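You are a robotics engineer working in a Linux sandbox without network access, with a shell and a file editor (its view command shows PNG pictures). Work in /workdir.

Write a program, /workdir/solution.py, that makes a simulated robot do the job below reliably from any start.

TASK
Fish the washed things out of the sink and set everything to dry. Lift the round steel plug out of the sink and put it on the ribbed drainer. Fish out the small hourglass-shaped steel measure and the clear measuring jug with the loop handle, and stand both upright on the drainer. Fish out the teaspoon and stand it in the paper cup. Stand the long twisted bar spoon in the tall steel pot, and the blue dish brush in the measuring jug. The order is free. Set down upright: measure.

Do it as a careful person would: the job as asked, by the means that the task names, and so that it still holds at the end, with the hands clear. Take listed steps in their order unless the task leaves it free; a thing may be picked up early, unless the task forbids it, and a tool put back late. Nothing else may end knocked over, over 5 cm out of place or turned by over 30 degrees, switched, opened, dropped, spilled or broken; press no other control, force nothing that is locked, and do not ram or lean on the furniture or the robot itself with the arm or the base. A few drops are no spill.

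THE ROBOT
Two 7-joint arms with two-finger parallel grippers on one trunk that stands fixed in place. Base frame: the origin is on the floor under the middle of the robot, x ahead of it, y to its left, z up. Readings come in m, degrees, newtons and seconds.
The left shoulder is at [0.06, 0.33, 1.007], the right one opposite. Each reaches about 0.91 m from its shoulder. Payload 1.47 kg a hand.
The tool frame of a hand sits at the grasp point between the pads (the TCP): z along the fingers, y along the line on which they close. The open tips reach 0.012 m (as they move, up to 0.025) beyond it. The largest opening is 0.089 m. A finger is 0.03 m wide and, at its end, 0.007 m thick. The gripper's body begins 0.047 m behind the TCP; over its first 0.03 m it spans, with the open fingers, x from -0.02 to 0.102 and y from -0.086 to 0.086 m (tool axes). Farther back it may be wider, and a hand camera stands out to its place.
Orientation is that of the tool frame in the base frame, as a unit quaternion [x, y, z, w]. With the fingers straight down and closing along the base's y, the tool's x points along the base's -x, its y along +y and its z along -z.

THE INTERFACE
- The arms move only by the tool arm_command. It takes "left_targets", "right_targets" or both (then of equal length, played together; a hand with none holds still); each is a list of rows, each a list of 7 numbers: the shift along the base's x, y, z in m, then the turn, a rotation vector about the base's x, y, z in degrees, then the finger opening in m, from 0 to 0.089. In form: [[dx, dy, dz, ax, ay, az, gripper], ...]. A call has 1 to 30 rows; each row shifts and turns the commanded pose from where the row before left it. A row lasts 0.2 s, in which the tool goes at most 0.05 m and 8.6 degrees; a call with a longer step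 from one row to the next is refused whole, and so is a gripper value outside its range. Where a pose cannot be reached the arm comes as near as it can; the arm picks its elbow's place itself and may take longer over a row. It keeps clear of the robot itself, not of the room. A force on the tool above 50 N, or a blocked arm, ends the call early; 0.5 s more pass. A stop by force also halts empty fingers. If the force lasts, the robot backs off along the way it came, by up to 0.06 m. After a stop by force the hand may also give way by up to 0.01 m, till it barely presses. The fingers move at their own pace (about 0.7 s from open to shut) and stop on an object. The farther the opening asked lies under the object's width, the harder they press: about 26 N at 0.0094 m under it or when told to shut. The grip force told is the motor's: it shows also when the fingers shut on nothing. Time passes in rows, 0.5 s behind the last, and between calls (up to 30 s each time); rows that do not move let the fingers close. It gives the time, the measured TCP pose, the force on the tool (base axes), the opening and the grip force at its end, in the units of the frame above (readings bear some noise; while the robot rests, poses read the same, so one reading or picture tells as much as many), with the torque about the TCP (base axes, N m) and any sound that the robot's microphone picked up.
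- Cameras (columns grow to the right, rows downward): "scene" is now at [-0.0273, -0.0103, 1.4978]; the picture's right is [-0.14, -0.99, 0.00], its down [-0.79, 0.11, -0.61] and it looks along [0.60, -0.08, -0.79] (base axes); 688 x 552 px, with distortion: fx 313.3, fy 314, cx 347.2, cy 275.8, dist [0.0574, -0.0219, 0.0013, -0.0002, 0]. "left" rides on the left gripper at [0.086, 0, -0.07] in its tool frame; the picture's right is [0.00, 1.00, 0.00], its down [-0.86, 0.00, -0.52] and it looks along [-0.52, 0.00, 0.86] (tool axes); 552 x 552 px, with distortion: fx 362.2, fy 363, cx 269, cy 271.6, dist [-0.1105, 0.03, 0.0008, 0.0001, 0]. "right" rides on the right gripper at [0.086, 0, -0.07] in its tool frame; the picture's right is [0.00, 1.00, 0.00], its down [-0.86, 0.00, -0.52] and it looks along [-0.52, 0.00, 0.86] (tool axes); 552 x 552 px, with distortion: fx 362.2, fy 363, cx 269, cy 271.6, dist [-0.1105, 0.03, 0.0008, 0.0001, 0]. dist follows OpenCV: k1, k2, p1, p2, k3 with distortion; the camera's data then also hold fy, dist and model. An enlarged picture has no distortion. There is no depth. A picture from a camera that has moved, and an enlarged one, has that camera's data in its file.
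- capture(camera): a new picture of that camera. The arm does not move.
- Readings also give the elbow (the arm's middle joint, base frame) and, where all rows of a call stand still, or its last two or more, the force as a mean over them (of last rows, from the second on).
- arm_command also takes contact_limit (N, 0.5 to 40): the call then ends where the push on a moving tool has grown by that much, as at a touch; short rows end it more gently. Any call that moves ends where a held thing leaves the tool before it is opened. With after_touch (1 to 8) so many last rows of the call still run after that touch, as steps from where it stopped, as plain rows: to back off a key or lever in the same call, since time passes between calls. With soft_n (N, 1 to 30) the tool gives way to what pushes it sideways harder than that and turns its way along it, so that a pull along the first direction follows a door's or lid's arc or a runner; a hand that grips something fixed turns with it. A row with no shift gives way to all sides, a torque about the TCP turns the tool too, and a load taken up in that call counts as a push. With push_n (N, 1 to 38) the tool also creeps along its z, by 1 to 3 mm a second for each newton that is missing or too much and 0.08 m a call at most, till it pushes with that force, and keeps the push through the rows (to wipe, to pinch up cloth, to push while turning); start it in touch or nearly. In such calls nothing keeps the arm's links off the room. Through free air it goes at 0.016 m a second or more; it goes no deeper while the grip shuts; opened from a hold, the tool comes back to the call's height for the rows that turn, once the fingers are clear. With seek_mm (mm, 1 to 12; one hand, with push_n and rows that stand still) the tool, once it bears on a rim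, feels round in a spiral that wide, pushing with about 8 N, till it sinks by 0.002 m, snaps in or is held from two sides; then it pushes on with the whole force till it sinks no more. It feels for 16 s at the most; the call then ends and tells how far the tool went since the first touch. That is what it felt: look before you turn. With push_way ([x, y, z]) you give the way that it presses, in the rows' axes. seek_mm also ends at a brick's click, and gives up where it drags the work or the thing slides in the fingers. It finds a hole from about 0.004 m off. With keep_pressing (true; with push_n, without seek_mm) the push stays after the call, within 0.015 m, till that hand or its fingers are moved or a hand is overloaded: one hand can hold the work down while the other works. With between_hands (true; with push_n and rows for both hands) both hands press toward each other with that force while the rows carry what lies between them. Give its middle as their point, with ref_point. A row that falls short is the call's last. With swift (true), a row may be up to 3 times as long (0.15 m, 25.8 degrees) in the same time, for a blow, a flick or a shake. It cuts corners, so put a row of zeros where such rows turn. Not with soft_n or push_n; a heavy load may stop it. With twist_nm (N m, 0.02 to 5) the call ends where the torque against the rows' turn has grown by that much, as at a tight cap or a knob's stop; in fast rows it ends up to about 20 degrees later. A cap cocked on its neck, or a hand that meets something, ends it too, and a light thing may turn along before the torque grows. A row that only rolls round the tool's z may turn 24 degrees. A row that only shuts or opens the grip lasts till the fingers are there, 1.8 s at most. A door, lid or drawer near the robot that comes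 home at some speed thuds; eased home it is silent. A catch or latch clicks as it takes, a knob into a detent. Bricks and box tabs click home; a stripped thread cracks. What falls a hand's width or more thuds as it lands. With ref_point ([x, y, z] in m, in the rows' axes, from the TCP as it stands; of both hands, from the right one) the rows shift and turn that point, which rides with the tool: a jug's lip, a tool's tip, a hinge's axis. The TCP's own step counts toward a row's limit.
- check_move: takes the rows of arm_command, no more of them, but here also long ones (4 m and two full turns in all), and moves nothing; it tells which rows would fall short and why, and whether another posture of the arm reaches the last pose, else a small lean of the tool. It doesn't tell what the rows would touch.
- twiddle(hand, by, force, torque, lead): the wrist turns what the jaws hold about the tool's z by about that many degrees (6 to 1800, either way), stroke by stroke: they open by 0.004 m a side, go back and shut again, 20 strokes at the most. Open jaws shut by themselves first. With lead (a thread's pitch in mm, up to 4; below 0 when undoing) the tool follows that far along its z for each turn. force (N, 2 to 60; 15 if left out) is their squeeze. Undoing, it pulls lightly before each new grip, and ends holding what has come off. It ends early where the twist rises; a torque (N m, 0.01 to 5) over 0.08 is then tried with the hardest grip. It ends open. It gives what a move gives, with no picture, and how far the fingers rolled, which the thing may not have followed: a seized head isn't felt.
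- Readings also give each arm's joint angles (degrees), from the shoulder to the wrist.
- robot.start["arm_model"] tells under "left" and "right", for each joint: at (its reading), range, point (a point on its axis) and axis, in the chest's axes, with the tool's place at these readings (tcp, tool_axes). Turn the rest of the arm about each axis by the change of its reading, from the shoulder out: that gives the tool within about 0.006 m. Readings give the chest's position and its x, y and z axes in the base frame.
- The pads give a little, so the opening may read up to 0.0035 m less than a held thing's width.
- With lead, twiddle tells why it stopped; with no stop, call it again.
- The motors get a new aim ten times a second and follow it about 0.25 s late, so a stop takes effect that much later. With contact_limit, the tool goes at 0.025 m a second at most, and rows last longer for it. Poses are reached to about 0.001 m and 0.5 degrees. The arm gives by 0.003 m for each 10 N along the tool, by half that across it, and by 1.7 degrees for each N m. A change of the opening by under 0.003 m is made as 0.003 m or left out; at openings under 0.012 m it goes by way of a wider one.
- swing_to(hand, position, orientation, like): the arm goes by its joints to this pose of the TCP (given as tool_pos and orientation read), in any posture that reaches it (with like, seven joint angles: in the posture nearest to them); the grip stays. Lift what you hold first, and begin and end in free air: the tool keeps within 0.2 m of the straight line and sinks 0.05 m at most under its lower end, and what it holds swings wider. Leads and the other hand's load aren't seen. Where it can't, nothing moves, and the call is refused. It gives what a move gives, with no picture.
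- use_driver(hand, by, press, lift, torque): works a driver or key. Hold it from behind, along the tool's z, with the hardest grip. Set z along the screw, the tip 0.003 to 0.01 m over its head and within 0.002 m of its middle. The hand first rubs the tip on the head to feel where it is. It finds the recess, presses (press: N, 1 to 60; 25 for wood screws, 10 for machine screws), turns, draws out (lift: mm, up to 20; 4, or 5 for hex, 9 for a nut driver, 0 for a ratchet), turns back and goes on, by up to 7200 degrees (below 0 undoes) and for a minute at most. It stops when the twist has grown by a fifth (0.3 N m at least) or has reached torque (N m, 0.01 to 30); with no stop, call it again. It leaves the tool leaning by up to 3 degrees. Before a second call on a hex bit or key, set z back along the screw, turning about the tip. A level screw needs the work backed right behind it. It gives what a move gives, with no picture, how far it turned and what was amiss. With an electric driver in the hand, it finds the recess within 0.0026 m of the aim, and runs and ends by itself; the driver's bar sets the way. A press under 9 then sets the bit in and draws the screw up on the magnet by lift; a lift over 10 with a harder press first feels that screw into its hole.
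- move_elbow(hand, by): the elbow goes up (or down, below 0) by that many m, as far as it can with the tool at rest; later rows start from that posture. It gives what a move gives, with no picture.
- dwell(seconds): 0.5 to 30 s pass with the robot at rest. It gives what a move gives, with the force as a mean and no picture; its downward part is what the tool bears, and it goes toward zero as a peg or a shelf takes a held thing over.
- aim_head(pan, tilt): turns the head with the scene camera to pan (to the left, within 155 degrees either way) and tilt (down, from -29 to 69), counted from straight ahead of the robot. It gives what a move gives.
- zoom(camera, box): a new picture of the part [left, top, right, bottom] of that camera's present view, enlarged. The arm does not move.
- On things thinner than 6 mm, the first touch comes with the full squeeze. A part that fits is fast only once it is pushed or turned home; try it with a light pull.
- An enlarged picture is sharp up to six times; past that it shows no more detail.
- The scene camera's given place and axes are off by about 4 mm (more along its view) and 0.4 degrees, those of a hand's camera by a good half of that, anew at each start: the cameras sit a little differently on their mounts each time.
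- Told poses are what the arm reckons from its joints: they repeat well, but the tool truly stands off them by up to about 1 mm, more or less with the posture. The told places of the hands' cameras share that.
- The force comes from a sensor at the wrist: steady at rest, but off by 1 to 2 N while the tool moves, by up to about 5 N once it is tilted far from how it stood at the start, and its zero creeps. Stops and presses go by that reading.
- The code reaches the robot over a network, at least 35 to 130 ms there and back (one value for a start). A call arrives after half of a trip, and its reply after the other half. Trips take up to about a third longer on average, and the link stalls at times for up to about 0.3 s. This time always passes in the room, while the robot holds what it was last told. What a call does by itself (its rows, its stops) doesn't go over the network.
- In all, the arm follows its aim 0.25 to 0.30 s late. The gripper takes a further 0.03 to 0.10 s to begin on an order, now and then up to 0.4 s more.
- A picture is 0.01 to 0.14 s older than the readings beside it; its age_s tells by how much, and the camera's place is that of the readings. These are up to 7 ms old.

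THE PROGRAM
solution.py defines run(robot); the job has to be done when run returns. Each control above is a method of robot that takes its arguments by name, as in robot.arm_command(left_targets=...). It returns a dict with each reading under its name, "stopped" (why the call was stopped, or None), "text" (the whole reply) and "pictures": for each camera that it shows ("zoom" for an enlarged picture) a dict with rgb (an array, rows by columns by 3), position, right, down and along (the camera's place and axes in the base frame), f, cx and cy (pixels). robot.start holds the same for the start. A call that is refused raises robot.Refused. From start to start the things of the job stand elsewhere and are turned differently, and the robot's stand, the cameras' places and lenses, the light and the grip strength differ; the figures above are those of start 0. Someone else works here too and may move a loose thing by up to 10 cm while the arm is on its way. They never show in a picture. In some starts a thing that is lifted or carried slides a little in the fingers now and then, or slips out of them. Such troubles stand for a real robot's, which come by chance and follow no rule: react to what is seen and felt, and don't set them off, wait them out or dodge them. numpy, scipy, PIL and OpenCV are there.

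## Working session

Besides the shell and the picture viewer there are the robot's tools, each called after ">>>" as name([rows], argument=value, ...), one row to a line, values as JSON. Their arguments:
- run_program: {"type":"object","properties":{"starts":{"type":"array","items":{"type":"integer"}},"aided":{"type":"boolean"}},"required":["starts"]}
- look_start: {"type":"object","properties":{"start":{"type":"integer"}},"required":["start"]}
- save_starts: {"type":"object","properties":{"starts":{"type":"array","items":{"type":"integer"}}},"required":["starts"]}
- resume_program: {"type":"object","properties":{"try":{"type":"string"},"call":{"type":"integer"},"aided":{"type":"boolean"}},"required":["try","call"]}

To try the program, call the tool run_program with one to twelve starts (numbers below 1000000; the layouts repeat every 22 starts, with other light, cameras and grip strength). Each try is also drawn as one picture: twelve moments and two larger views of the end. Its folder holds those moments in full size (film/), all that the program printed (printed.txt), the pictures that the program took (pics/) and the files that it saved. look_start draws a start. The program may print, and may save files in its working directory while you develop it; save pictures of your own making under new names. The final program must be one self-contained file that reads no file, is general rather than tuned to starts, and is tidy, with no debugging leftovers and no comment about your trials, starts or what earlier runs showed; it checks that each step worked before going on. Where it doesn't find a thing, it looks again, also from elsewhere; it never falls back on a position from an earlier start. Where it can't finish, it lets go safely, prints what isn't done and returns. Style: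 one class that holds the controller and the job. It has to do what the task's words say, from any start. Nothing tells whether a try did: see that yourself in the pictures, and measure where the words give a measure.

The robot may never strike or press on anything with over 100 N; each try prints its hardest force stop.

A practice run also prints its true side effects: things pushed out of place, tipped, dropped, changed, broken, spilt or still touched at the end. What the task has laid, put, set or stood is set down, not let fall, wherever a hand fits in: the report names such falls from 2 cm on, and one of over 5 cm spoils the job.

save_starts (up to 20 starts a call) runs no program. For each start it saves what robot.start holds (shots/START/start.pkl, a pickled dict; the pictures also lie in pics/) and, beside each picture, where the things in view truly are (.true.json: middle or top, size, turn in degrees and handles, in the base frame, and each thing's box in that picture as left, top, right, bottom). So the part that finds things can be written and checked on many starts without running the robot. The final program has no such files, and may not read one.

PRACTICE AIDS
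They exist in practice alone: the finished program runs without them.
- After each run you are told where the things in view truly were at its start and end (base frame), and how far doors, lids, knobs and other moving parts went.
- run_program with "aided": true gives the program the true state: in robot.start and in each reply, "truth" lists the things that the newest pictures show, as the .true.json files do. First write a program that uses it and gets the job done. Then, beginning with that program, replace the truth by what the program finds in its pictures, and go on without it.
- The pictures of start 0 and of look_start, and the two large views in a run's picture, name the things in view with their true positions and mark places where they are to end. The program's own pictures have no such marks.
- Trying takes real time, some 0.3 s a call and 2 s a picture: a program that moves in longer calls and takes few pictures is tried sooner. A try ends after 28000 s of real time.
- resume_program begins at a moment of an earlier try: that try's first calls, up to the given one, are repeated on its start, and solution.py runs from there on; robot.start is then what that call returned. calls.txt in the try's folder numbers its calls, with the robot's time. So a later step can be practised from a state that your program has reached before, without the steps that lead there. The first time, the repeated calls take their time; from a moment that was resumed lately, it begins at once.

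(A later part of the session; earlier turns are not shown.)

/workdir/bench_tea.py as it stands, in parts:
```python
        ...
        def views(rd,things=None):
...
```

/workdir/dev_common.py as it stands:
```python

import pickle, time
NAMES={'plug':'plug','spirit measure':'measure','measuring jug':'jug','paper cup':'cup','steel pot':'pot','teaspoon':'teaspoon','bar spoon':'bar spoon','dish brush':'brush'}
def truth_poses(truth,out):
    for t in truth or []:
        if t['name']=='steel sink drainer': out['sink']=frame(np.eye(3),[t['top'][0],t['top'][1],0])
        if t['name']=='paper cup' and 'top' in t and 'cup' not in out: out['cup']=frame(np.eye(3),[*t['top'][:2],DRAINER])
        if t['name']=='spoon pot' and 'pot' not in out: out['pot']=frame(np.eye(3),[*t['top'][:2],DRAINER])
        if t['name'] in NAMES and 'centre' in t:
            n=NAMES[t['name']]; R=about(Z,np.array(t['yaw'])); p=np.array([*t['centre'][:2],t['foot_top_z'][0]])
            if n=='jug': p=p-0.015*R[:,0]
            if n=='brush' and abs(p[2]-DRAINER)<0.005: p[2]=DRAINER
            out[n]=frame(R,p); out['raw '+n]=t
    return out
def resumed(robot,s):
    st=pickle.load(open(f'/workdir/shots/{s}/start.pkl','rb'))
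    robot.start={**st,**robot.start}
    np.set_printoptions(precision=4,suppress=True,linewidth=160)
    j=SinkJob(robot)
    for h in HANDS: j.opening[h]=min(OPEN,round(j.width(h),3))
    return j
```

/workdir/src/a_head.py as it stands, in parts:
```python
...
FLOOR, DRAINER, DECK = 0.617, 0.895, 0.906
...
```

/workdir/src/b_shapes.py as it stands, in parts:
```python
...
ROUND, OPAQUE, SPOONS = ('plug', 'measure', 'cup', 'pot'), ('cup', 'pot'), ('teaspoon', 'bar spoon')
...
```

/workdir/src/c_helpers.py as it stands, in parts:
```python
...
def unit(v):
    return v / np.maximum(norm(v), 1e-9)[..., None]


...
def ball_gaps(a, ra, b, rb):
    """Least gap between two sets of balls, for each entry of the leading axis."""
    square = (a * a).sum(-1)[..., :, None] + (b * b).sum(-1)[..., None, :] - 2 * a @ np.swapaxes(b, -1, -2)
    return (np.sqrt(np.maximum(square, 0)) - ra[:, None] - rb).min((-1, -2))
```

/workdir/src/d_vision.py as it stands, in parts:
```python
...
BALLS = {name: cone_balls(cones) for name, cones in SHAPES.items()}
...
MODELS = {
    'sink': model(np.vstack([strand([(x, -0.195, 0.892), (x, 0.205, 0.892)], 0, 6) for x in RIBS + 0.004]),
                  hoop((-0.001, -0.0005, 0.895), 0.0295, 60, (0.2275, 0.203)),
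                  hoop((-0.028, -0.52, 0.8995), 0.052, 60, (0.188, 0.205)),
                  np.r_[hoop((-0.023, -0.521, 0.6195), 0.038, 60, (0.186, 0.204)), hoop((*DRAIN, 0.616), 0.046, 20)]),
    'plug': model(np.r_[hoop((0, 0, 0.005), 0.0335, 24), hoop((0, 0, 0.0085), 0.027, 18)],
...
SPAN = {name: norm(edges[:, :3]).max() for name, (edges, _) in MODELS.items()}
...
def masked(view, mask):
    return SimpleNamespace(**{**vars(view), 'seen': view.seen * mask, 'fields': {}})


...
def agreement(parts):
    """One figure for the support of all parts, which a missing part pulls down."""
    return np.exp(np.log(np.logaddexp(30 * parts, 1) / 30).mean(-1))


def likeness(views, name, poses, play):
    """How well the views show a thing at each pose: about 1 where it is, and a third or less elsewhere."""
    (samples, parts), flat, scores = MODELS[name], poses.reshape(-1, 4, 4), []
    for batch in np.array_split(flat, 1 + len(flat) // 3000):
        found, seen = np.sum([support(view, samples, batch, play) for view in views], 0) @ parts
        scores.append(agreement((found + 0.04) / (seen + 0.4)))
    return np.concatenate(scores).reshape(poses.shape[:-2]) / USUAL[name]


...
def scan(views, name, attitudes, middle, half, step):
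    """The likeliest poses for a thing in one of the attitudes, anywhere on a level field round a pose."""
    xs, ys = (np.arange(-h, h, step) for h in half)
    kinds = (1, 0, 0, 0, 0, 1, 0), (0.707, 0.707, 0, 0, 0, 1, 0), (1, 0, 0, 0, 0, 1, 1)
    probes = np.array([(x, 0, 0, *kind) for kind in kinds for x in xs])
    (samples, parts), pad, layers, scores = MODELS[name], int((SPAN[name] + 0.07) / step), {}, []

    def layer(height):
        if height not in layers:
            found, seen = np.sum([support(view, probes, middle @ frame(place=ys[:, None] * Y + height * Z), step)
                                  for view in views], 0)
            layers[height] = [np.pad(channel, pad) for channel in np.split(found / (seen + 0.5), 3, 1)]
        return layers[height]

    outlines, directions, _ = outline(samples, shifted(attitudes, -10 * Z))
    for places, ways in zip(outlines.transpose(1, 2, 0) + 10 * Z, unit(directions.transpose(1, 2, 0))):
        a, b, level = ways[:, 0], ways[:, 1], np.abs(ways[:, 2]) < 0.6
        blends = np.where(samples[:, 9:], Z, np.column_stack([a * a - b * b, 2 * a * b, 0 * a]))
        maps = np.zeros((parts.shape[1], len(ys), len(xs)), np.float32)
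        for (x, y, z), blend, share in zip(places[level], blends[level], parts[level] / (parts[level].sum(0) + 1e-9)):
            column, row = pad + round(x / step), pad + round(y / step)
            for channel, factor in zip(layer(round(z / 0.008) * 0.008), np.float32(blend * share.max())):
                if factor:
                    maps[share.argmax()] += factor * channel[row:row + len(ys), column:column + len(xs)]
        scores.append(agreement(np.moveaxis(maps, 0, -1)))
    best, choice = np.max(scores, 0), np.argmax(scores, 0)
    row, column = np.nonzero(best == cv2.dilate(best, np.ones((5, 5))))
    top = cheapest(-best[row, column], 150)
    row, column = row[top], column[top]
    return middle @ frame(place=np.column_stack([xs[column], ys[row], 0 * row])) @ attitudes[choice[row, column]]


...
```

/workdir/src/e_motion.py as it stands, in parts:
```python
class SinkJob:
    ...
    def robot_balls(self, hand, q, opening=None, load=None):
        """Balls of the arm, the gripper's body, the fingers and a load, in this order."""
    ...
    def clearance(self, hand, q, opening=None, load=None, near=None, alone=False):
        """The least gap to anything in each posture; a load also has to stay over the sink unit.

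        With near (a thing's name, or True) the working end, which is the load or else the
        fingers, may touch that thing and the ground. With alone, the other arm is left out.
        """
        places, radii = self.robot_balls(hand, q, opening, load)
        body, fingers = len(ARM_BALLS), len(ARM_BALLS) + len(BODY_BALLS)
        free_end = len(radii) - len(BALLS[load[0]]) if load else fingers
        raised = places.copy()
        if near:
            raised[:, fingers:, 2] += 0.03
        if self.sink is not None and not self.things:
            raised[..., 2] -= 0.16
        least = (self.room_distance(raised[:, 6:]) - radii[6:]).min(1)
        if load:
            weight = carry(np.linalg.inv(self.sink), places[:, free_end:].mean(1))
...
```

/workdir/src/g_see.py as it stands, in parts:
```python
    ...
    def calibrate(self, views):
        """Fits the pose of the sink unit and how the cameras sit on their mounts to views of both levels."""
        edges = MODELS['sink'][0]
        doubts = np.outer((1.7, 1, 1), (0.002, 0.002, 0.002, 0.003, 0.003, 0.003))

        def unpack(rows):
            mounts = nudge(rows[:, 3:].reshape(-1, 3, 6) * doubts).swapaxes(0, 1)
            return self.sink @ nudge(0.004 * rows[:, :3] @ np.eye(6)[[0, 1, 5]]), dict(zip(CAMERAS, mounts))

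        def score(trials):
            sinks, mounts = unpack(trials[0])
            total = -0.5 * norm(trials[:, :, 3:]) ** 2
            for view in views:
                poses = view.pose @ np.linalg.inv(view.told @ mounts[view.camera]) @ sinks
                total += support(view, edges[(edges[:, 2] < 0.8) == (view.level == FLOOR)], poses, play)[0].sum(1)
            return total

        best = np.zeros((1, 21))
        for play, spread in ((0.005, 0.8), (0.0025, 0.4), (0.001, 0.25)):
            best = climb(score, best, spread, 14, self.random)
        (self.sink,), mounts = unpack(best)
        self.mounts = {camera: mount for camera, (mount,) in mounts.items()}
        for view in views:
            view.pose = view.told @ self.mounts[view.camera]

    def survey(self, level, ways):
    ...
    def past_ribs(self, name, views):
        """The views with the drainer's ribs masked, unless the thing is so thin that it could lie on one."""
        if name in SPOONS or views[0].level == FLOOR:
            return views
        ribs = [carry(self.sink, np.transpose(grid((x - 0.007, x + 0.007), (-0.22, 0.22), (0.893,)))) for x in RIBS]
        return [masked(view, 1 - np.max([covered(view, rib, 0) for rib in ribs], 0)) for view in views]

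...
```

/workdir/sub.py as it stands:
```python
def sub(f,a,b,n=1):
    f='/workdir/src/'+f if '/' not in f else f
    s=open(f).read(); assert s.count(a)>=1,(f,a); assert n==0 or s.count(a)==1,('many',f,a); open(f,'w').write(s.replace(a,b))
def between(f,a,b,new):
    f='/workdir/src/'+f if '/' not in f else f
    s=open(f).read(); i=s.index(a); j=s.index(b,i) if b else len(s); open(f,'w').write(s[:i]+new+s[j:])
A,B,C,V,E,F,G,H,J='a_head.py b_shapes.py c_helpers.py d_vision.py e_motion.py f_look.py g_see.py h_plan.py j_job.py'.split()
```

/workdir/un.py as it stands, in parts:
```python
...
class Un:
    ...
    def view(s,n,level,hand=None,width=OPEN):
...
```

>>> run_program(starts=[101,102,103,104,105,106,107,108,109,110,111,112], aided=true)

```text
start 101: the program ran to its end; ended at 474 s after 283 calls; force stops 0; side effects: none; picture: runs/028_start101/film.png
truly, at the start (base frame, m): plug middle [0.486, -0.303, 0.63], turned 90.0 degrees; steel sink drainer top [0.481, 0.22, 0.895], turned -90.0 degrees; spirit measure middle [0.38, -0.201, 0.661], turned 6.0 degrees; bar spoon middle [0.297, 0.186, 0.899], turned 113.0 degrees; teaspoon middle [0.292, -0.393, 0.624], turned 66.0 degrees; paper cup top [0.497, 0.22, 0.9], turned 82.0 degrees; measuring jug middle [0.478, -0.461, 0.689], turned -67.0 degrees; dish brush middle [0.401, 0.386, 0.915], turned 5.0 degrees; jug top [0.472, -0.448, 0.621], turned -67.0 degrees; paper cup middle [0.497, 0.22, 0.951], turned 82.0 degrees; steel pot middle [0.506, 0.075, 0.96], turned 76.0 degrees; steel sink hot tap head middle [0.746, -0.213, 1.073], turned to 0.0 degrees (shut 0.0, open 85.0)
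truly, at the end (base frame, m): plug middle [0.355, 0.244, 0.908], turned 152.0 degrees; steel sink drainer top [0.481, 0.22, 0.895], turned -90.0 degrees; spirit measure middle [0.681, 0.396, 0.939], turned 33.0 degrees; bar spoon middle [0.538, 0.058, 1.025], turned 150.0 degrees; teaspoon middle [0.513, 0.22, 0.964], turned 179.0 degrees; paper cup top [0.497, 0.22, 0.9], turned 82.0 degrees; measuring jug middle [0.633, 0.186, 0.967], turned 99.0 degrees; dish brush middle [0.655, 0.2, 1.017], turned -120.0 degrees; jug top [0.636, 0.172, 0.899], turned 99.0 degrees
truly, parts that move: steel sink hot tap head turns from 0 (shut) to 85 (open) degrees: 0 at the start, 0 to 0 on the way, 0 at the end; steel sink cold tap head turns from 0 (shut) to 85 (open) degrees: 0 at the start, 0 to 0 on the way, 0 at the end; spray bottle trigger turns from 0 (shut) to 20 (open) degrees: -0 at the start, -0 to -0 on the way, -0 at the end
83s !! slid jug 8 [ 3 -1 -1] tilt 0/0
86s !! slid jug 9 [-5  2  0] tilt 1/1
161s !! MOVED plug in reach plug [0.486, -0.303, 0.63] 90.0 0 -> [0.493, -0.317, 0.631] 90.0 0
161s !! MOVED plug in reach plug [0.493, -0.317, 0.631] 90.0 0 -> [0.502, -0.335, 0.631] 90.0 0
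161s !! setback reach plug : not where expected: plug
172s !! MOVED plug in search [0.502, -0.335, 0.631] 90.0 0 -> [0.52, -0.374, 0.63] 91.0 0
341s !! setback reach teaspoon : not where expected: teaspoon
everything is set to dry
474s S jug:er mea:el plu:er S plu:er bru:el bar:el tea:sr S tea:sr tea:er real 1106

start 102: the program ran to its end; ended at 348 s after 226 calls; force stops 0; side effects: none; picture: runs/028_start102/film.png
truly, at the start (base frame, m): plug middle [0.636, -0.203, 0.63], turned 90.0 degrees; steel sink drainer top [0.631, 0.32, 0.895], turned -90.0 degrees; spirit measure middle [0.722, -0.12, 0.661], turned 84.0 degrees; bar spoon middle [0.41, 0.25, 0.899], turned 90.0 degrees; teaspoon middle [0.697, -0.023, 0.624], turned -169.0 degrees; paper cup top [0.497, 0.328, 0.9], turned -145.0 degrees; measuring jug middle [0.536, -0.335, 0.689], turned 13.0 degrees; dish brush middle [0.7, 0.278, 0.915], turned 9.0 degrees; jug top [0.522, -0.338, 0.621], turned 13.0 degrees; paper cup middle [0.497, 0.328, 0.951], turned -145.0 degrees; steel pot middle [0.62, 0.12, 0.96], turned -62.0 degrees
truly, at the end (base frame, m): plug middle [0.479, 0.169, 0.908], turned 150.0 degrees; steel sink drainer top [0.631, 0.32, 0.895], turned -90.0 degrees; spirit measure middle [0.836, 0.144, 0.939], turned 83.0 degrees; bar spoon middle [0.651, 0.101, 1.025], turned 149.0 degrees; teaspoon middle [0.505, 0.342, 0.964], turned -122.0 degrees; paper cup top [0.497, 0.328, 0.9], turned -145.0 degrees; measuring jug middle [0.662, 0.449, 0.967], turned 154.0 degrees; dish brush middle [0.686, 0.466, 1.013], turned -120.0 degrees; jug top [0.675, 0.443, 0.899], turned 154.0 degrees
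truly, parts that move: steel sink hot tap head turns from 0 (shut) to 85 (open) degrees: 0 at the start, 0 to 0 on the way, 0 at the end; spray bottle trigger turns from 0 (shut) to 20 (open) degrees: -0 at the start, -0 to -0 on the way, -0 at the end
192s !! slid brush 12 [6 3 2] tilt 81/77
everything is set to dry
348s S jug:el mea:el plu:er bru:el bar:el tea:sr tea:er real 852

start 103: the program ran to its end; ended at 369 s after 231 calls; force stops 0; side effects: none; picture: runs/028_start103/film.png
truly, at the start (base frame, m): plug middle [0.627, -0.301, 0.63], turned -134.0 degrees; steel sink drainer top [0.631, 0.22, 0.895], turned -90.0 degrees; spirit measure middle [0.723, -0.33, 0.661], turned 70.0 degrees; bar spoon middle [0.414, 0.204, 0.899], turned -92.0 degrees; spoon pot top [0.627, 0.228, 0.899], turned -50.0 degrees; teaspoon middle [0.472, -0.214, 0.624], turned -137.0 degrees; paper cup top [0.501, 0.231, 0.9], turned -95.0 degrees; measuring jug middle [0.7, -0.452, 0.689], turned 177.0 degrees; dish brush middle [0.689, 0.413, 0.915], turned -4.0 degrees; jug top [0.714, -0.453, 0.621], turned 177.0 degrees; paper cup middle [0.501, 0.231, 0.951], turned -95.0 degrees; steel pot middle [0.627, 0.228, 0.96], turned -50.0 degrees
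truly, at the end (base frame, m): plug middle [0.459, 0.372, 0.908], turned 15.0 degrees; spirit measure middle [0.505, 0.071, 0.939], turned 40.0 degrees; bar spoon middle [0.627, 0.264, 1.026], turned -96.0 degrees; teaspoon middle [0.508, 0.244, 0.963], turned -123.0 degrees; paper cup top [0.501, 0.231, 0.9], turned -95.0 degrees; measuring jug middle [0.673, 0.089, 0.967], turned -144.0 degrees; dish brush middle [0.659, 0.072, 1.012], turned 43.0 degrees; jug top [0.685, 0.098, 0.899], turned -144.0 degrees
truly, parts that move: steel sink hot tap head turns from 0 (shut) to 85 (open) degrees: 0 at the start, 0 to 0 on the way, 0 at the end
67s !! slid jug 10 [-5 -1  6] tilt 1/1
205s !! slid brush 11 [ 0  3 -5] tilt 70/75
252s !! slid bar spoon 8 [ 2  2 -3] tilt 76/74
everything is set to dry
369s S jug:er mea:er tea:er bru:el bar:el plu:sr plu:el real 872

start 104: the program ran to its end; ended at 424 s after 266 calls; force stops 0; side effects: none; picture: runs/028_start104/film.png
truly, at the start (base frame, m): plug middle [0.619, -0.283, 0.63], turned -105.0 degrees; steel sink drainer top [0.631, 0.22, 0.895], turned -90.0 degrees; spirit measure middle [0.617, -0.122, 0.661], turned 46.0 degrees; bar spoon middle [0.381, 0.195, 0.899], turned -88.0 degrees; spoon pot top [0.492, 0.135, 0.899], turned -152.0 degrees; teaspoon middle [0.499, -0.326, 0.624], turned -44.0 degrees; paper cup top [0.724, 0.167, 0.9], turned -10.0 degrees; measuring jug middle [0.755, -0.373, 0.689], turned 95.0 degrees; dish brush middle [0.591, 0.388, 0.915], turned 50.0 degrees; jug top [0.756, -0.388, 0.621], turned 95.0 degrees; steel pot middle [0.492, 0.135, 0.96], turned -152.0 degrees; paper cup middle [0.724, 0.167, 0.951], turned -10.0 degrees
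truly, at the end (base frame, m): plug middle [0.453, 0.269, 0.908], turned 43.0 degrees; steel sink drainer top [0.631, 0.22, 0.895], turned -90.0 degrees; spirit measure middle [0.629, 0.043, 0.939], turned 46.0 degrees; bar spoon middle [0.523, 0.118, 1.025], turned 149.0 degrees; teaspoon middle [0.731, 0.184, 0.965], turned -121.0 degrees; paper cup top [0.724, 0.167, 0.9], turned -10.0 degrees; measuring jug middle [0.771, 0.335, 0.967], turned -140.0 degrees; dish brush middle [0.813, 0.344, 1.015], turned -178.0 degrees; jug top [0.783, 0.344, 0.899], turned -140.0 degrees
truly, parts that move: steel sink hot tap head turns from 0 (shut) to 85 (open) degrees: 0 at the start, 0 to 0 on the way, 0 at the end
103s !! slid bar spoon 9 [ 1 -4 -4] tilt 68/69
172s !! setback put plug : the right arm fell short
175s !! setback put plug : the right arm fell short
196s !! MOVED plug in reach jug [0.454, 0.268, 0.969] 45.0 0 -> [0.453, 0.269, 0.908] 43.0 0
272s !! slid jug 19 [-7  4  1] tilt 5/7
everything is set to dry
424s S mea:er bar:el plu:er jug:sr jug:el bru:el tea:sr tea:er real 1032

start 105: the program ran to its end; ended at 559 s after 325 calls; force stops 0; side effects: none; picture: runs/028_start105/film.png
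truly, at the start (base frame, m): plug middle [0.529, -0.295, 0.63], turned -106.0 degrees; steel sink drainer top [0.531, 0.22, 0.895], turned -90.0 degrees; spirit measure middle [0.684, -0.163, 0.661], turned -58.0 degrees; bar spoon middle [0.302, 0.118, 0.899], turned 80.0 degrees; teaspoon middle [0.311, -0.368, 0.624], turned 78.0 degrees; measuring jug middle [0.677, -0.33, 0.689], turned -91.0 degrees; dish brush middle [0.63, 0.279, 0.915], turned -151.0 degrees; jug top [0.677, -0.315, 0.621], turned -91.0 degrees; paper cup middle [0.428, 0.026, 0.951], turned 80.0 degrees; steel pot middle [0.582, 0.017, 0.96], turned 28.0 degrees; steel sink hot tap head middle [0.796, -0.213, 1.073], turned to 0.0 degrees (shut 0.0, open 85.0)
truly, at the end (base frame, m): plug middle [0.409, 0.17, 0.908], turned -107.0 degrees; steel sink drainer top [0.531, 0.22, 0.895], turned -90.0 degrees; spirit measure middle [0.683, 0.116, 0.939], turned -58.0 degrees; bar spoon middle [0.613, 0.0, 1.025], turned 150.0 degrees; teaspoon middle [0.441, 0.036, 0.964], turned -150.0 degrees; measuring jug middle [0.479, 0.323, 0.967], turned -24.0 degrees; dish brush middle [0.467, 0.368, 1.02], turned -92.0 degrees; jug top [0.465, 0.329, 0.899], turned -24.0 degrees
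truly, parts that move: steel sink hot tap head turns from 0 (shut) to 85 (open) degrees: 0 at the start, 0 to 0 on the way, 0 at the end; steel sink cold tap head turns from 0 (shut) to 85 (open) degrees: 0 at the start, 0 to 0 on the way, 0 at the end
87s !! setback put jug : not where expected: jug
246s !! slid brush 11 [ 0 -2 -1] tilt 68/72
323s !! setback reach teaspoon : not where expected: teaspoon
373s !! MOVED teaspoon in reach teaspoon [0.311, -0.368, 0.624] 78.0 0 -> [0.344, -0.432, 0.624] 71.0 18
373s !! MOVED teaspoon in reach teaspoon [0.344, -0.432, 0.624] 71.0 18 -> [0.347, -0.441, 0.624] 72.0 6
479s !! setback reach teaspoon : the right arm stopped: stopped in row 4 (right hand): the held thing left the tool; the commanded pose is now the measured one
everything is set to dry
558s S jug:er S mea:er plu:er bru:el bar:el tea:dr S tea:dr S tea:sr tea:er S tea:er real 1323

start 106: the program did not end by itself; ended at 282 s after 180 calls; force stops 0; side effects: none; picture: runs/028_start106/film.png
truly, at the start (base frame, m): plug middle [0.554, -0.285, 0.63], turned -71.0 degrees; steel sink drainer top [0.531, 0.22, 0.895], turned -90.0 degrees; spirit measure middle [0.439, -0.312, 0.661], turned 51.0 degrees; bar spoon middle [0.379, 0.143, 0.899], turned 136.0 degrees; spoon pot top [0.603, 0.038, 0.899], turned -155.0 degrees; teaspoon middle [0.388, -0.086, 0.624], turned -5.0 degrees; paper cup top [0.402, 0.366, 0.9], turned 152.0 degrees; measuring jug middle [0.486, -0.48, 0.689], turned -18.0 degrees; dish brush middle [0.569, 0.248, 0.915], turned 72.0 degrees; jug top [0.472, -0.476, 0.621], turned -18.0 degrees; paper cup middle [0.402, 0.366, 0.951], turned 152.0 degrees; steel pot middle [0.603, 0.038, 0.96], turned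 -155.0 degrees
truly, at the end (base frame, m): plug middle [0.355, 0.07, 0.908], turned -12.0 degrees; steel sink drainer top [0.531, 0.22, 0.895], turned -90.0 degrees; spirit measure middle [0.706, 0.195, 0.939], turned 141.0 degrees; bar spoon middle [0.635, 0.021, 1.025], turned 149.0 degrees; teaspoon middle [0.388, -0.086, 0.624], turned -5.0 degrees; paper cup top [0.402, 0.366, 0.9], turned 152.0 degrees; measuring jug middle [0.373, 0.209, 0.967], turned 121.0 degrees; dish brush middle [0.399, 0.223, 1.016], turned -120.0 degrees; jug top [0.381, 0.197, 0.899], turned 121.0 degrees; steel pot middle [0.603, 0.038, 0.96], turned -155.0 degrees; paper cup middle [0.402, 0.366, 0.951], turned 152.0 degrees
truly, parts that move: steel sink cold tap head turns from 0 (shut) to 85 (open) degrees: 0 at the start, 0 to 0 on the way, 0 at the end; steel sink hot tap head turns from 0 (shut) to 85 (open) degrees: 0 at the start, 0 to 0 on the way, 0 at the end
260s !! setback reach teaspoon : not where expected: teaspoon

start 107: the program ran to its end; ended at 444 s after 284 calls; force stops 0; side effects: none; picture: runs/028_start107/film.png
truly, at the start (base frame, m): plug middle [0.586, -0.253, 0.63], turned 90.0 degrees; steel sink drainer top [0.581, 0.27, 0.895], turned -90.0 degrees; spirit measure middle [0.619, -0.071, 0.661], turned -179.0 degrees; bar spoon middle [0.471, 0.392, 0.899], turned -175.0 degrees; teaspoon middle [0.462, -0.272, 0.624], turned 64.0 degrees; paper cup top [0.569, 0.293, 0.9], turned -180.0 degrees; measuring jug middle [0.539, -0.435, 0.689], turned 179.0 degrees; dish brush middle [0.744, 0.419, 0.915], turned 110.0 degrees; jug top [0.554, -0.435, 0.621], turned 179.0 degrees; paper cup middle [0.569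, 0.293, 0.951], turned -180.0 degrees; steel pot middle [0.619, 0.083, 0.96], turned -79.0 degrees
truly, at the end (base frame, m): plug middle [0.759, 0.343, 0.908], turned 120.0 degrees; steel sink drainer top [0.581, 0.27, 0.895], turned -90.0 degrees; spirit measure middle [0.73, 0.195, 0.939], turned 55.0 degrees; bar spoon middle [0.651, 0.066, 1.025], turned 152.0 degrees; teaspoon middle [0.562, 0.28, 0.963], turned 58.0 degrees; paper cup top [0.569, 0.293, 0.9], turned -180.0 degrees; measuring jug middle [0.432, 0.182, 0.967], turned -90.0 degrees; dish brush middle [0.45, 0.227, 1.017], turned -120.0 degrees; jug top [0.433, 0.197, 0.899], turned -90.0 degrees
truly, parts that move: steel sink cold tap head turns from 0 (shut) to 85 (open) degrees: 0 at the start, 0 to 0 on the way, 0 at the end; spray bottle trigger turns from 0 (shut) to 20 (open) degrees: -0 at the start, -0 to -0 on the way, -0 at the end; steel sink hot tap head turns from 0 (shut) to 85 (open) degrees: 0 at the start, 0 to 0 on the way, 0 at the end
201s !! MOVED bar spoon in reach bar spoon [0.471, 0.392, 0.899] -175.0 0 -> [0.499, 0.352, 0.899] -171.0 0
201s !! setback reach bar spoon : not where expected: bar spoon
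314s !! slid teaspoon 8 [ 0 -1  1] tilt 73/72
412s !! slid bar spoon 17 [1 0 2] tilt 72/72
everything is set to dry
444s S jug:er mea:el bru:el plu:el bar:el S tea:sr tea:el bar:dl S bar:el real 1100

start 108: the program ran to its end; ended at 732 s after 393 calls; force stops 0; side effects: none; picture: runs/028_start108/film.png
truly, at the start (base frame, m): plug middle [0.59, -0.284, 0.63], turned 45.0 degrees; steel sink drainer top [0.581, 0.22, 0.895], turned -90.0 degrees; spirit measure middle [0.421, -0.088, 0.661], turned 66.0 degrees; bar spoon middle [0.365, 0.157, 0.899], turned 84.0 degrees; teaspoon middle [0.462, -0.204, 0.624], turned 51.0 degrees; paper cup top [0.602, 0.233, 0.9], turned 173.0 degrees; measuring jug middle [0.522, -0.447, 0.689], turned 167.0 degrees; dish brush middle [0.533, 0.44, 0.915], turned 4.0 degrees; jug top [0.536, -0.451, 0.621], turned 167.0 degrees; steel pot middle [0.471, 0.018, 0.96], turned 64.0 degrees; paper cup middle [0.602, 0.233, 0.951], turned 173.0 degrees
truly, at the end (base frame, m): plug middle [0.456, 0.221, 0.908], turned 100.0 degrees; steel sink drainer top [0.581, 0.22, 0.895], turned -90.0 degrees; spirit measure middle [0.754, 0.321, 0.939], turned -96.0 degrees; bar spoon middle [0.502, 0.001, 1.025], turned 150.0 degrees; teaspoon middle [0.614, 0.242, 0.961], turned -152.0 degrees; paper cup top [0.601, 0.233, 0.9], turned 174.0 degrees; measuring jug middle [0.62, 0.092, 0.967], turned -27.0 degrees; dish brush middle [0.588, 0.07, 1.018], turned 69.0 degrees; jug top [0.607, 0.098, 0.899], turned -27.0 degrees
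truly, parts that move: steel sink cold tap head turns from 0 (shut) to 85 (open) degrees: 0 at the start, 0 to 0 on the way, 0 at the end; steel sink hot tap head turns from 0 (shut) to 85 (open) degrees: 0 at the start, 0 to 0 on the way, 0 at the end
51s !! MOVED jug in reach jug [0.522, -0.447, 0.689] 167.0 0 -> [0.614, -0.457, 0.689] 167.0 0
51s !! setback reach jug : not where expected: jug
163s !! slid measure 8 [ 2  0 -1] tilt 5/6
385s !! setback put teaspoon : the right arm stopped: stopped (right hand): the held thing left the tool; the commanded pose is now the measured one
519s !! setback reach teaspoon : not where expected: teaspoon
698s !! slid teaspoon 12 [ 2 -1 -4] tilt 76/112
701s !! slid teaspoon 11 [ 9  2 -4] tilt 77/114
everything is set to dry
732s S jug:er S jug:er mea:el plu:er bru:el bar:el tea:sr tea:er S tea:er S tea:er real 1671

start 109: the program ran to its end; ended at 338 s after 208 calls; force stops 0; side effects: none; picture: runs/028_start109/film.png
truly, at the start (base frame, m): plug middle [0.536, -0.303, 0.63], turned 90.0 degrees; steel sink drainer top [0.531, 0.22, 0.895], turned -90.0 degrees; spirit measure middle [0.464, -0.148, 0.661], turned 66.0 degrees; bar spoon middle [0.31, 0.15, 0.899], turned 90.0 degrees; spoon pot top [0.582, 0.092, 0.899], turned 158.0 degrees; teaspoon middle [0.662, -0.22, 0.624], turned 24.0 degrees; paper cup top [0.402, 0.359, 0.9], turned -13.0 degrees; measuring jug middle [0.389, -0.469, 0.689], turned -68.0 degrees; dish brush middle [0.632, 0.259, 0.915], turned 155.0 degrees; jug top [0.383, -0.456, 0.621], turned -68.0 degrees; paper cup middle [0.402, 0.359, 0.951], turned -13.0 degrees; steel pot middle [0.582, 0.092, 0.96], turned 158.0 degrees; steel sink hot tap head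 middle [0.796, -0.213, 1.073], turned to 0.0 degrees (shut 0.0, open 85.0)
truly, at the end (base frame, m): plug middle [0.358, 0.246, 0.908], turned -68.0 degrees; steel sink drainer top [0.531, 0.22, 0.895], turned -90.0 degrees; spirit measure middle [0.704, 0.371, 0.939], turned 91.0 degrees; bar spoon middle [0.546, 0.094, 1.026], turned -2.0 degrees; teaspoon middle [0.418, 0.368, 0.965], turned -147.0 degrees; paper cup top [0.401, 0.359, 0.9], turned -13.0 degrees; measuring jug middle [0.425, 0.133, 0.967], turned -119.0 degrees; dish brush middle [0.415, 0.121, 1.015], turned 61.0 degrees; jug top [0.432, 0.146, 0.899], turned -119.0 degrees; paper cup middle [0.401, 0.359, 0.951], turned -13.0 degrees
truly, parts that move: steel sink hot tap head turns from 0 (shut) to 85 (open) degrees: 0 at the start, 0 to 0 on the way, 0 at the end; steel sink cold tap head turns from 0 (shut) to 85 (open) degrees: 0 at the start, 0 to 0 on the way, 0 at the end
211s !! slid brush 15 [ 2 -1  4] tilt 71/70
everything is set to dry
338s S jug:er mea:el tea:er bru:el bar:er plu:er real 801

start 110: the program did not end by itself; ended at 78 s after 48 calls; force stops 0; side effects: none; picture: runs/028_start110/film.png
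truly, at the start (base frame, m): plug middle [0.636, -0.403, 0.63], turned 90.0 degrees; steel sink drainer top [0.631, 0.12, 0.895], turned -90.0 degrees; spirit measure middle [0.704, -0.3, 0.661], turned 36.0 degrees; bar spoon middle [0.381, 0.057, 0.899], turned 85.0 degrees; teaspoon middle [0.523, -0.261, 0.624], turned 9.0 degrees; paper cup top [0.599, -0.03, 0.9], turned 91.0 degrees; measuring jug middle [0.583, -0.544, 0.689], turned 86.0 degrees; dish brush middle [0.681, 0.306, 0.915], turned 169.0 degrees; jug top [0.582, -0.559, 0.621], turned 86.0 degrees; steel pot middle [0.489, -0.03, 0.96], turned 105.0 degrees; paper cup middle [0.599, -0.03, 0.951], turned 91.0 degrees
truly, at the end (base frame, m): plug middle [0.636, -0.403, 0.63], turned 90.0 degrees; steel sink drainer top [0.631, 0.12, 0.895], turned -90.0 degrees; spirit measure middle [0.704, -0.3, 0.661], turned 36.0 degrees; bar spoon middle [0.381, 0.057, 0.899], turned 85.0 degrees; teaspoon middle [0.523, -0.261, 0.624], turned 9.0 degrees; paper cup top [0.599, -0.03, 0.9], turned 91.0 degrees; measuring jug middle [0.594, 0.161, 0.967], turned -141.0 degrees; dish brush middle [0.681, 0.306, 0.915], turned 169.0 degrees; jug top [0.606, 0.17, 0.899], turned -141.0 degrees; steel pot middle [0.489, -0.03, 0.96], turned 105.0 degrees; paper cup middle [0.599, -0.03, 0.951], turned 91.0 degrees
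truly, parts that move: steel sink hot tap head turns from 0 (shut) to 85 (open) degrees: 0 at the start, 0 to 0 on the way, 0 at the end; spray bottle trigger turns from 0 (shut) to 20 (open) degrees: -0 at the start, -0 to -0 on the way, -0 at the end
63s !! slid jug 10 [-3  3 -2] tilt 0/1

start 111: the program ran to its end; ended at 472 s after 269 calls; force stops 0; side effects: none; picture: runs/028_start111/film.png
truly, at the start (base frame, m): plug middle [0.586, -0.253, 0.63], turned 90.0 degrees; steel sink drainer top [0.581, 0.27, 0.895], turned -90.0 degrees; spirit measure middle [0.642, -0.171, 0.661], turned -58.0 degrees; bar spoon middle [0.381, 0.225, 0.899], turned 114.0 degrees; teaspoon middle [0.74, -0.211, 0.624], turned -100.0 degrees; paper cup top [0.541, 0.274, 0.9], turned 22.0 degrees; measuring jug middle [0.433, -0.301, 0.689], turned -146.0 degrees; dish brush middle [0.673, 0.22, 0.915], turned 95.0 degrees; jug top [0.445, -0.293, 0.621], turned -146.0 degrees; paper cup middle [0.541, 0.274, 0.951], turned 22.0 degrees; steel pot middle [0.574, 0.124, 0.96], turned 180.0 degrees
truly, at the end (base frame, m): plug middle [0.73, 0.247, 0.908], turned 150.0 degrees; steel sink drainer top [0.581, 0.27, 0.895], turned -90.0 degrees; spirit measure middle [0.754, 0.421, 0.939], turned 2.0 degrees; bar spoon middle [0.606, 0.108, 1.025], turned 150.0 degrees; teaspoon middle [0.547, 0.283, 0.962], turned -116.0 degrees; paper cup top [0.541, 0.274, 0.9], turned 22.0 degrees; measuring jug middle [0.468, 0.403, 0.967], turned 149.0 degrees; dish brush middle [0.481, 0.36, 1.01], turned 90.0 degrees; jug top [0.481, 0.396, 0.899], turned 149.0 degrees
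truly, parts that move: steel sink cold tap head turns from 0 (shut) to 85 (open) degrees: 0 at the start, 0 to 0 on the way, 0 at the end; spray bottle trigger turns from 0 (shut) to 20 (open) degrees: -0 at the start, -0 to -0 on the way, -0 at the end; steel sink hot tap head turns from 0 (shut) to 85 (open) degrees: 0 at the start, 0 to 0 on the way, 0 at the end
357s !! setback put teaspoon : the right arm stopped: stopped (right hand): the held thing left the tool; the commanded pose is now the measured one
everything is set to dry
472s S jug:el mea:el bru:er plu:el bar:el tea:dr S tea:er S tea:er real 1144

start 112: the program did not end by itself; ended at 27 s after 19 calls; force stops 0; side effects: none; picture: runs/028_start112/film.png
truly, at the start (base frame, m): plug middle [0.538, -0.195, 0.63], turned -94.0 degrees; steel sink drainer top [0.531, 0.32, 0.895], turned -90.0 degrees; spirit measure middle [0.579, -0.107, 0.661], turned -137.0 degrees; bar spoon middle [0.31, 0.25, 0.899], turned 90.0 degrees; teaspoon middle [0.376, -0.106, 0.624], turned 106.0 degrees; paper cup top [0.544, 0.274, 0.9], turned 89.0 degrees; measuring jug middle [0.444, -0.357, 0.689], turned -49.0 degrees; dish brush middle [0.67, 0.478, 0.915], turned 129.0 degrees; jug top [0.434, -0.346, 0.621], turned -49.0 degrees; steel pot middle [0.513, 0.124, 0.96], turned 59.0 degrees; paper cup middle [0.544, 0.274, 0.951], turned 89.0 degrees
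truly, at the end (base frame, m): plug middle [0.538, -0.195, 0.63], turned -94.0 degrees; steel sink drainer top [0.531, 0.32, 0.895], turned -90.0 degrees; spirit measure middle [0.579, -0.107, 0.661], turned -137.0 degrees; bar spoon middle [0.31, 0.25, 0.899], turned 90.0 degrees; spoon pot top [0.513, 0.124, 0.899], turned 59.0 degrees; teaspoon middle [0.376, -0.106, 0.624], turned 106.0 degrees; paper cup top [0.544, 0.274, 0.9], turned 89.0 degrees; measuring jug middle [0.444, -0.357, 0.689], turned -49.0 degrees; dish brush middle [0.67, 0.478, 0.915], turned 129.0 degrees; jug top [0.434, -0.346, 0.621], turned -49.0 degrees; steel pot middle [0.513, 0.124, 0.96], turned 59.0 degrees; paper cup middle [0.544, 0.274, 0.951], turned 89.0 degrees
truly, parts that move: steel sink cold tap head turns from 0 (shut) to 85 (open) degrees: 0 at the start, 0 to 0 on the way, 0 at the end; spray bottle trigger turns from 0 (shut) to 20 (open) degrees: -0 at the start, -0 to -0 on the way, -0 at the end
```

```bash
cd /workdir; for s in 106 110 112; do echo == $s; ls -la --time-style=full-iso runs/028_start$s | grep -v 'd[0-9]*.png'; tail -5 runs/028_start$s/log.txt; cat runs/028_start$s/printed.txt | tail -5; tail -2 runs/028_start$s/calls.txt; done; free -m; dmesg 2>/dev/null | tail; cat /sys/fs/cgroup/memory.events /sys/fs/cgroup/memory.max /sys/fs/cgroup/memory.peak 2>/dev/null; ps aux --sort=-rss | head -8; df -h /workdir /tmp
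```

```text
== 106
total 27356
drwxr-xr-x   4 agent agent    4096 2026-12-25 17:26:01.482143176 +0000 .
drwxr-xr-x 112 agent agent    4096 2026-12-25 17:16:14.210118405 +0000 ..
-rw-r--r--   1 agent agent    3582 1970-01-01 00:00:00.000000000 +0000 calls.txt
drwxr-xr-x   2 agent agent    4096 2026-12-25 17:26:00.298143126 +0000 film
-rw-r--r--   1 agent agent 1247807 1970-01-01 00:00:00.000000000 +0000 film.png
-rw-r--r--   1 agent agent  228117 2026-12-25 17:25:12.498141109 +0000 index.pkl
-rw-r--r--   1 agent agent    9808 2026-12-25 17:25:16.038141259 +0000 log.txt
drwxr-xr-x   2 agent agent    4096 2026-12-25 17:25:12.472996249 +0000 pics
-rw-r--r--   1 agent agent      62 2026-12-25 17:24:33.958139484 +0000 printed.txt
-rw-r--r--   1 agent agent  100856 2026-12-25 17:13:50.910842408 +0000 solution.py
-rw-r--r--   1 agent agent 2974223 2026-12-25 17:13:51.828431674 +0000 start.pkl
 281.8       follow pot  n3 s 1.42 shift 1.1 err [-1  1  0] tilt 0/0 was [0 1 0] tilt 0/0
 281.8       follow cup  n3 s 1.16 shift 0.2 err [-1 -1  0] tilt 0/0 was [-1  0  0] tilt 0/0
 281.8       sight teaspoon 0.617 3 1.12
 281.8       sight teaspoon 0.895 3 0.59
 281.8    locate teaspoon [0 1 0] tilt 0/0  
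260s !! setback reach teaspoon : not where expected: teaspoon
179 281.8 s swing_to
180 281.9 s zoom
== 110
total 12360
drwxr-xr-x   4 agent agent    4096 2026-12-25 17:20:12.258128446 +0000 .
drwxr-xr-x 112 agent agent    4096 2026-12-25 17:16:14.210118405 +0000 ..
-rw-r--r--   1 agent agent     865 1970-01-01 00:00:00.000000000 +0000 calls.txt
drwxr-xr-x   2 agent agent    4096 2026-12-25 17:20:12.242128445 +0000 film
-rw-r--r--   1 agent agent 1267821 1970-01-01 00:00:00.000000000 +0000 film.png
-rw-r--r--   1 agent agent   68395 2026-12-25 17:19:46.282127350 +0000 index.pkl
-rw-r--r--   1 agent agent    3089 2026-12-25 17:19:46.462127358 +0000 log.txt
drwxr-xr-x   2 agent agent    4096 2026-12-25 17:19:46.257310861 +0000 pics
-rw-r--r--   1 agent agent      39 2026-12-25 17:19:13.794125980 +0000 printed.txt
-rw-r--r--   1 agent agent  100856 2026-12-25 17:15:30.261084439 +0000 solution.py
-rw-r--r--   1 agent agent 2974131 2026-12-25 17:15:32.858116661 +0000 start.pkl
  74.0     stop arm_command stopped in row 11 (right hand): the force on the tool changed by as much as was asked; the commanded pose now lies on the row's line, as far along as the tool got None [[0.8, -0.3, -0.4], [0.8, 0.5, 0.6]]
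  74.0    short [ 0.  -0.  -1.7] w 0.0068
  77.4     pic 15 right
  77.4     pic 16 scene
  77.4       follow jug  n2 s 1.02 shift 14.3 err [-4  0  0] tilt 0/0 was [-4  2  0] tilt 0/0
63s !! slid jug 10 [-3  3 -2] tilt 0/1
47 77.5 s zoom
48 77.6 s zoom
== 112
total 7132
drwxr-xr-x   4 agent agent    4096 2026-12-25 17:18:28.678124077 +0000 .
drwxr-xr-x 112 agent agent    4096 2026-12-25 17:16:14.210118405 +0000 ..
-rw-r--r--   1 agent agent     318 1970-01-01 00:00:00.000000000 +0000 calls.txt
drwxr-xr-x   2 agent agent    4096 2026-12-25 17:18:28.670124077 +0000 film
-rw-r--r--   1 agent agent  884697 1970-01-01 00:00:00.000000000 +0000 film.png
-rw-r--r--   1 agent agent   28347 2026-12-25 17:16:15.072307150 +0000 index.pkl
-rw-r--r--   1 agent agent    1593 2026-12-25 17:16:26.822118937 +0000 log.txt
drwxr-xr-x   2 agent agent    4096 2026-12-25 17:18:17.490123605 +0000 pics
-rw-r--r--   1 agent agent       0 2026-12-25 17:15:28.615025491 +0000 printed.txt
-rw-r--r--   1 agent agent  100856 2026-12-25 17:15:28.034755696 +0000 solution.py
-rw-r--r--   1 agent agent 2974133 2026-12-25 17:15:30.035464287 +0000 start.pkl
  27.0    locate bar spoon [-1 -1 -1] tilt 0/0  
  27.0    locate pot [-2  0  0] tilt 0/0 settled 
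  27.0    locate plug [1 1 0] tilt 0/0  
  27.0    locate cup [-2  0  0] tilt 0/0 settled 
  27.0    locate brush [-1  1 -1] tilt 0/6  
18 27.0 s swing_to
19 27.1 s zoom
               total        used        free      shared  buff/cache   available
Mem:            3984         369        3187          13         662        3615
Swap:              0           0           0
USER       PID %CPU %MEM    VSZ   RSS TTY      STAT START   TIME COMMAND
root         1  0.4  0.3  67312 14316 ?        S<Ll 06:58   2:51 /process_api --firecracker-init --addr 0.0.0.0:2024 --max-ws-buffer-size 32768 --block-local-connections --log-vsock-port 5002 --control-vsock-port 5001 --listen-vsock-port 2024 --tcp-readiness-only --auth-required
agent     9054  0.0  0.1   7112  4220 ?        R    17:45   0:00 ps aux --sort=-rss
agent      443  0.0  0.0   6008  3260 ?        Ss   06:58   0:00 bash /dev/fd/3
agent     9028  0.0  0.0   6008  3252 ?        S    17:45   0:00 bash /dev/fd/3
agent     9055  0.0  0.0   7696  3192 ?        S    17:45   0:00 head -8
agent     9029  0.0  0.0   5748  2956 ?        S    17:45   0:00 bash /dev/fd/3
Filesystem      Size  Used Avail Use% Mounted on
/dev/vda        252G  7.8G   74G  10% /
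/dev/vda        252G  7.8G   74G  10% /
```

```bash
cd /workdir; cat > /tmp/ed.py <<'EOF'
exec(open('/workdir/sub.py').read())
between(C,"def ball_gaps(",None,'''def ball_gaps(a, ra, b, rb):
    """Least gap between two sets of balls, for each entry of the leading axis."""
    least = np.inf
    for i, radius in enumerate(rb):
        least = np.minimum(least, (norm(a - b[..., i, None, :]) - ra).min(-1) - radius)
    return least
''')
EOF
cat > /tmp/bg.py <<'EOF'
import numpy as np,time
def norm(v): return np.sqrt(np.einsum('...i,...i', v, v))
def g0(a, ra, b, rb):
    square = (a * a).sum(-1)[..., :, None] + (b * b).sum(-1)[..., None, :] - 2 * a @ np.swapaxes(b, -1, -2)
    return (np.sqrt(np.maximum(square, 0)) - ra[:, None] - rb).min((-1, -2))
def g1(a, ra, b, rb):
    a, b = np.float32(a), np.float32(b)
    gaps = a @ np.swapaxes(-2 * b, -1, -2)
    gaps += (a * a).sum(-1)[..., :, None]
    gaps += (b * b).sum(-1)[..., None, :]
    np.sqrt(np.abs(gaps, out=gaps), out=gaps)
    gaps -= np.float32(ra[:, None] + rb)
    return gaps.min((-1, -2))
R=np.random.default_rng(0)
for n in (1,20,300,3000):
    a=R.random((n,100,3)); b=R.random((1,55,3)); ra=R.random(100)*.01; rb=R.random(55)*.01
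    for g in (g0,g1):
        t=time.time()
        for _ in range(3000//n): r=g(a,ra,b,rb)
        print(n,g.__name__,round(time.time()-t,3),r[:2])
EOF
OMP_NUM_THREADS=1 python /tmp/bg.py; python - <<'EOF'
exec(open('/workdir/ds.py').read())
print({n:len(b) for n,b in BALLS.items()})
EOF
```

```text
1 g0 0.088 [0.02049598]
1 g1 0.066 [0.02049766]
20 g0 0.102 [0.01204912 0.03102462]
20 g1 0.022 [0.01205036 0.03102542]
300 g0 0.11 [-0.00801671  0.01667263]
300 g1 0.02 [-0.00801697  0.01667353]
3000 g0 0.284 [0.03296518 0.04255263]
3000 g1 0.029 [0.03296468 0.04255162]
{'plug': 18, 'measure': 40, 'jug': 70, 'cup': 43, 'pot': 54, 'teaspoon': 7, 'bar spoon': 13, 'brush': 34}
```

```bash
cd /workdir; cat > /tmp/ed.py <<'EOF'
exec(open('/workdir/sub.py').read())
between(C,"def ball_gaps(",None,'''def ball_gaps(a, ra, b, rb):
    """Least gap between two sets of balls, for each entry of the leading axis."""
    a, b = a.astype(np.float32), b.astype(np.float32)
    gaps = a @ np.swapaxes(-2 * b, -1, -2)
    gaps += (a * a).sum(-1)[..., :, None]
    gaps += (b * b).sum(-1)[..., None, :]
    np.sqrt(np.abs(gaps, out=gaps), out=gaps)
    gaps -= (ra[:, None] + rb).astype(np.float32)
    return gaps.min((-1, -2)).astype(float)
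''')
sub(E,'''        """
        places, radii = self.robot_balls(hand, q, opening, load)
''','''        """
        if len(q) > 500:
            return np.concatenate([self.clearance(hand, half, opening, load, near, alone)
                                   for half in np.array_split(q, 2)])
        places, radii = self.robot_balls(hand, q, opening, load)
''')
sub(G,'''        """The views with the drainer's ribs masked, unless the thing is so thin that it could lie on one."""
        if name in SPOONS or views[0].level == FLOOR:
            return views
''','''        """Copies of views with the drainer's ribs masked, unless the thing is so thin that it could lie on one."""
        if name in SPOONS or views[0].level == FLOOR:
            return [masked(view, 1) for view in views]
''')
sub(G,"            view.pose = view.told @ self.mounts[view.camera]\n","            view.pose, view.fields = view.told @ self.mounts[view.camera], {}\n")
sub(V,"1 + len(flat) // 3000","1 + len(flat) // 1500")
sub(V,"(samples, parts), pad, layers, scores = MODELS[name], int((SPAN[name] + 0.07) / step), {}, []","(samples, parts), pad, layers = MODELS[name], int((SPAN[name] + 0.07) / step), {}\n    best, choice = np.zeros((len(ys), len(xs)), np.float32), np.zeros((len(ys), len(xs)), int)")
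sub(V,"    for places, ways in zip(outlines.transpose(1, 2, 0) + 10 * Z, unit(directions.transpose(1, 2, 0))):","    for i, (places, ways) in enumerate(zip(outlines.transpose(1, 2, 0) + 10 * Z, unit(directions.transpose(1, 2, 0)))):")
sub(V,"""        scores.append(agreement(np.moveaxis(maps, 0, -1)))
    best, choice = np.max(scores, 0), np.argmax(scores, 0)
""","""        scores = agreement(np.moveaxis(maps, 0, -1))
        choice[scores > best], best = i, np.maximum(scores, best)
""")
EOF
python /tmp/ed.py; grep -n "clearance(" src/*.py | grep -v "def " | cut -c1-150; python /tmp/mem.py
```

```text
src/e_motion.py:157:            return np.concatenate([self.clearance(hand, half, opening, load, near, alone)
src/e_motion.py:202:            least = np.minimum(least, np.where(good, self.clearance(hand, q, **how), -1))
src/e_motion.py:211:        at_ends = self.clearance(hand, ends, load=load) - 0.002
src/e_motion.py:218:            return q[np.cumprod(self.clearance(hand, q, load=load) >= np.minimum(need, margin)).astype(bool)], len(q)
src/f_look.py:32:            room = self.clearance(hand, q, OPEN, alone=not self.load[other])
src/h_plan.py:113:        room = self.clearance(hand, q, opening, near=name, alone=True)
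src/h_plan.py:124:        waiting = self.clearance(hand, before, opening, alone=True)
src/h_plan.py:240:        room = self.clearance(hand, q, width + 0.012, load, near, alone=True)
src/h_plan.py:250:        waiting = self.clearance(hand, above, width, load, alone=True)
import rss 88760 kB peak 88880 kB traced 0 peak 0
start rss 90080 kB peak 90080 kB traced 3 peak 3
begin rss 111556 kB peak 302504 kB traced 17 peak 188
[(0, 0.0), (0, 0.0), (0, 0.0), (0, 0.0), (0, 0.0), (0, 0.0)]
plan jug rss 132536 kB peak 302504 kB traced 17 peak 73
plan measure rss 143176 kB peak 302504 kB traced 17 peak 49
plan teaspoon rss 143176 kB peak 302504 kB traced 17 peak 25
plan bar spoon rss 143176 kB peak 302504 kB traced 17 peak 26
stopover rss 143240 kB peak 302504 kB traced 17 peak 25
stopover rss 150172 kB peak 302504 kB traced 17 peak 73
drag rss 150172 kB peak 302504 kB traced 17 peak 42
standing rss 112092 kB peak 302504 kB traced 17 peak 94
standing rss 128644 kB peak 302504 kB traced 17 peak 100
sight jug rss 140520 kB peak 302504 kB traced 17 peak 118
sight brush rss 112144 kB peak 302504 kB traced 17 peak 122
calib rss 112144 kB peak 302504 kB traced 17 peak 161
```

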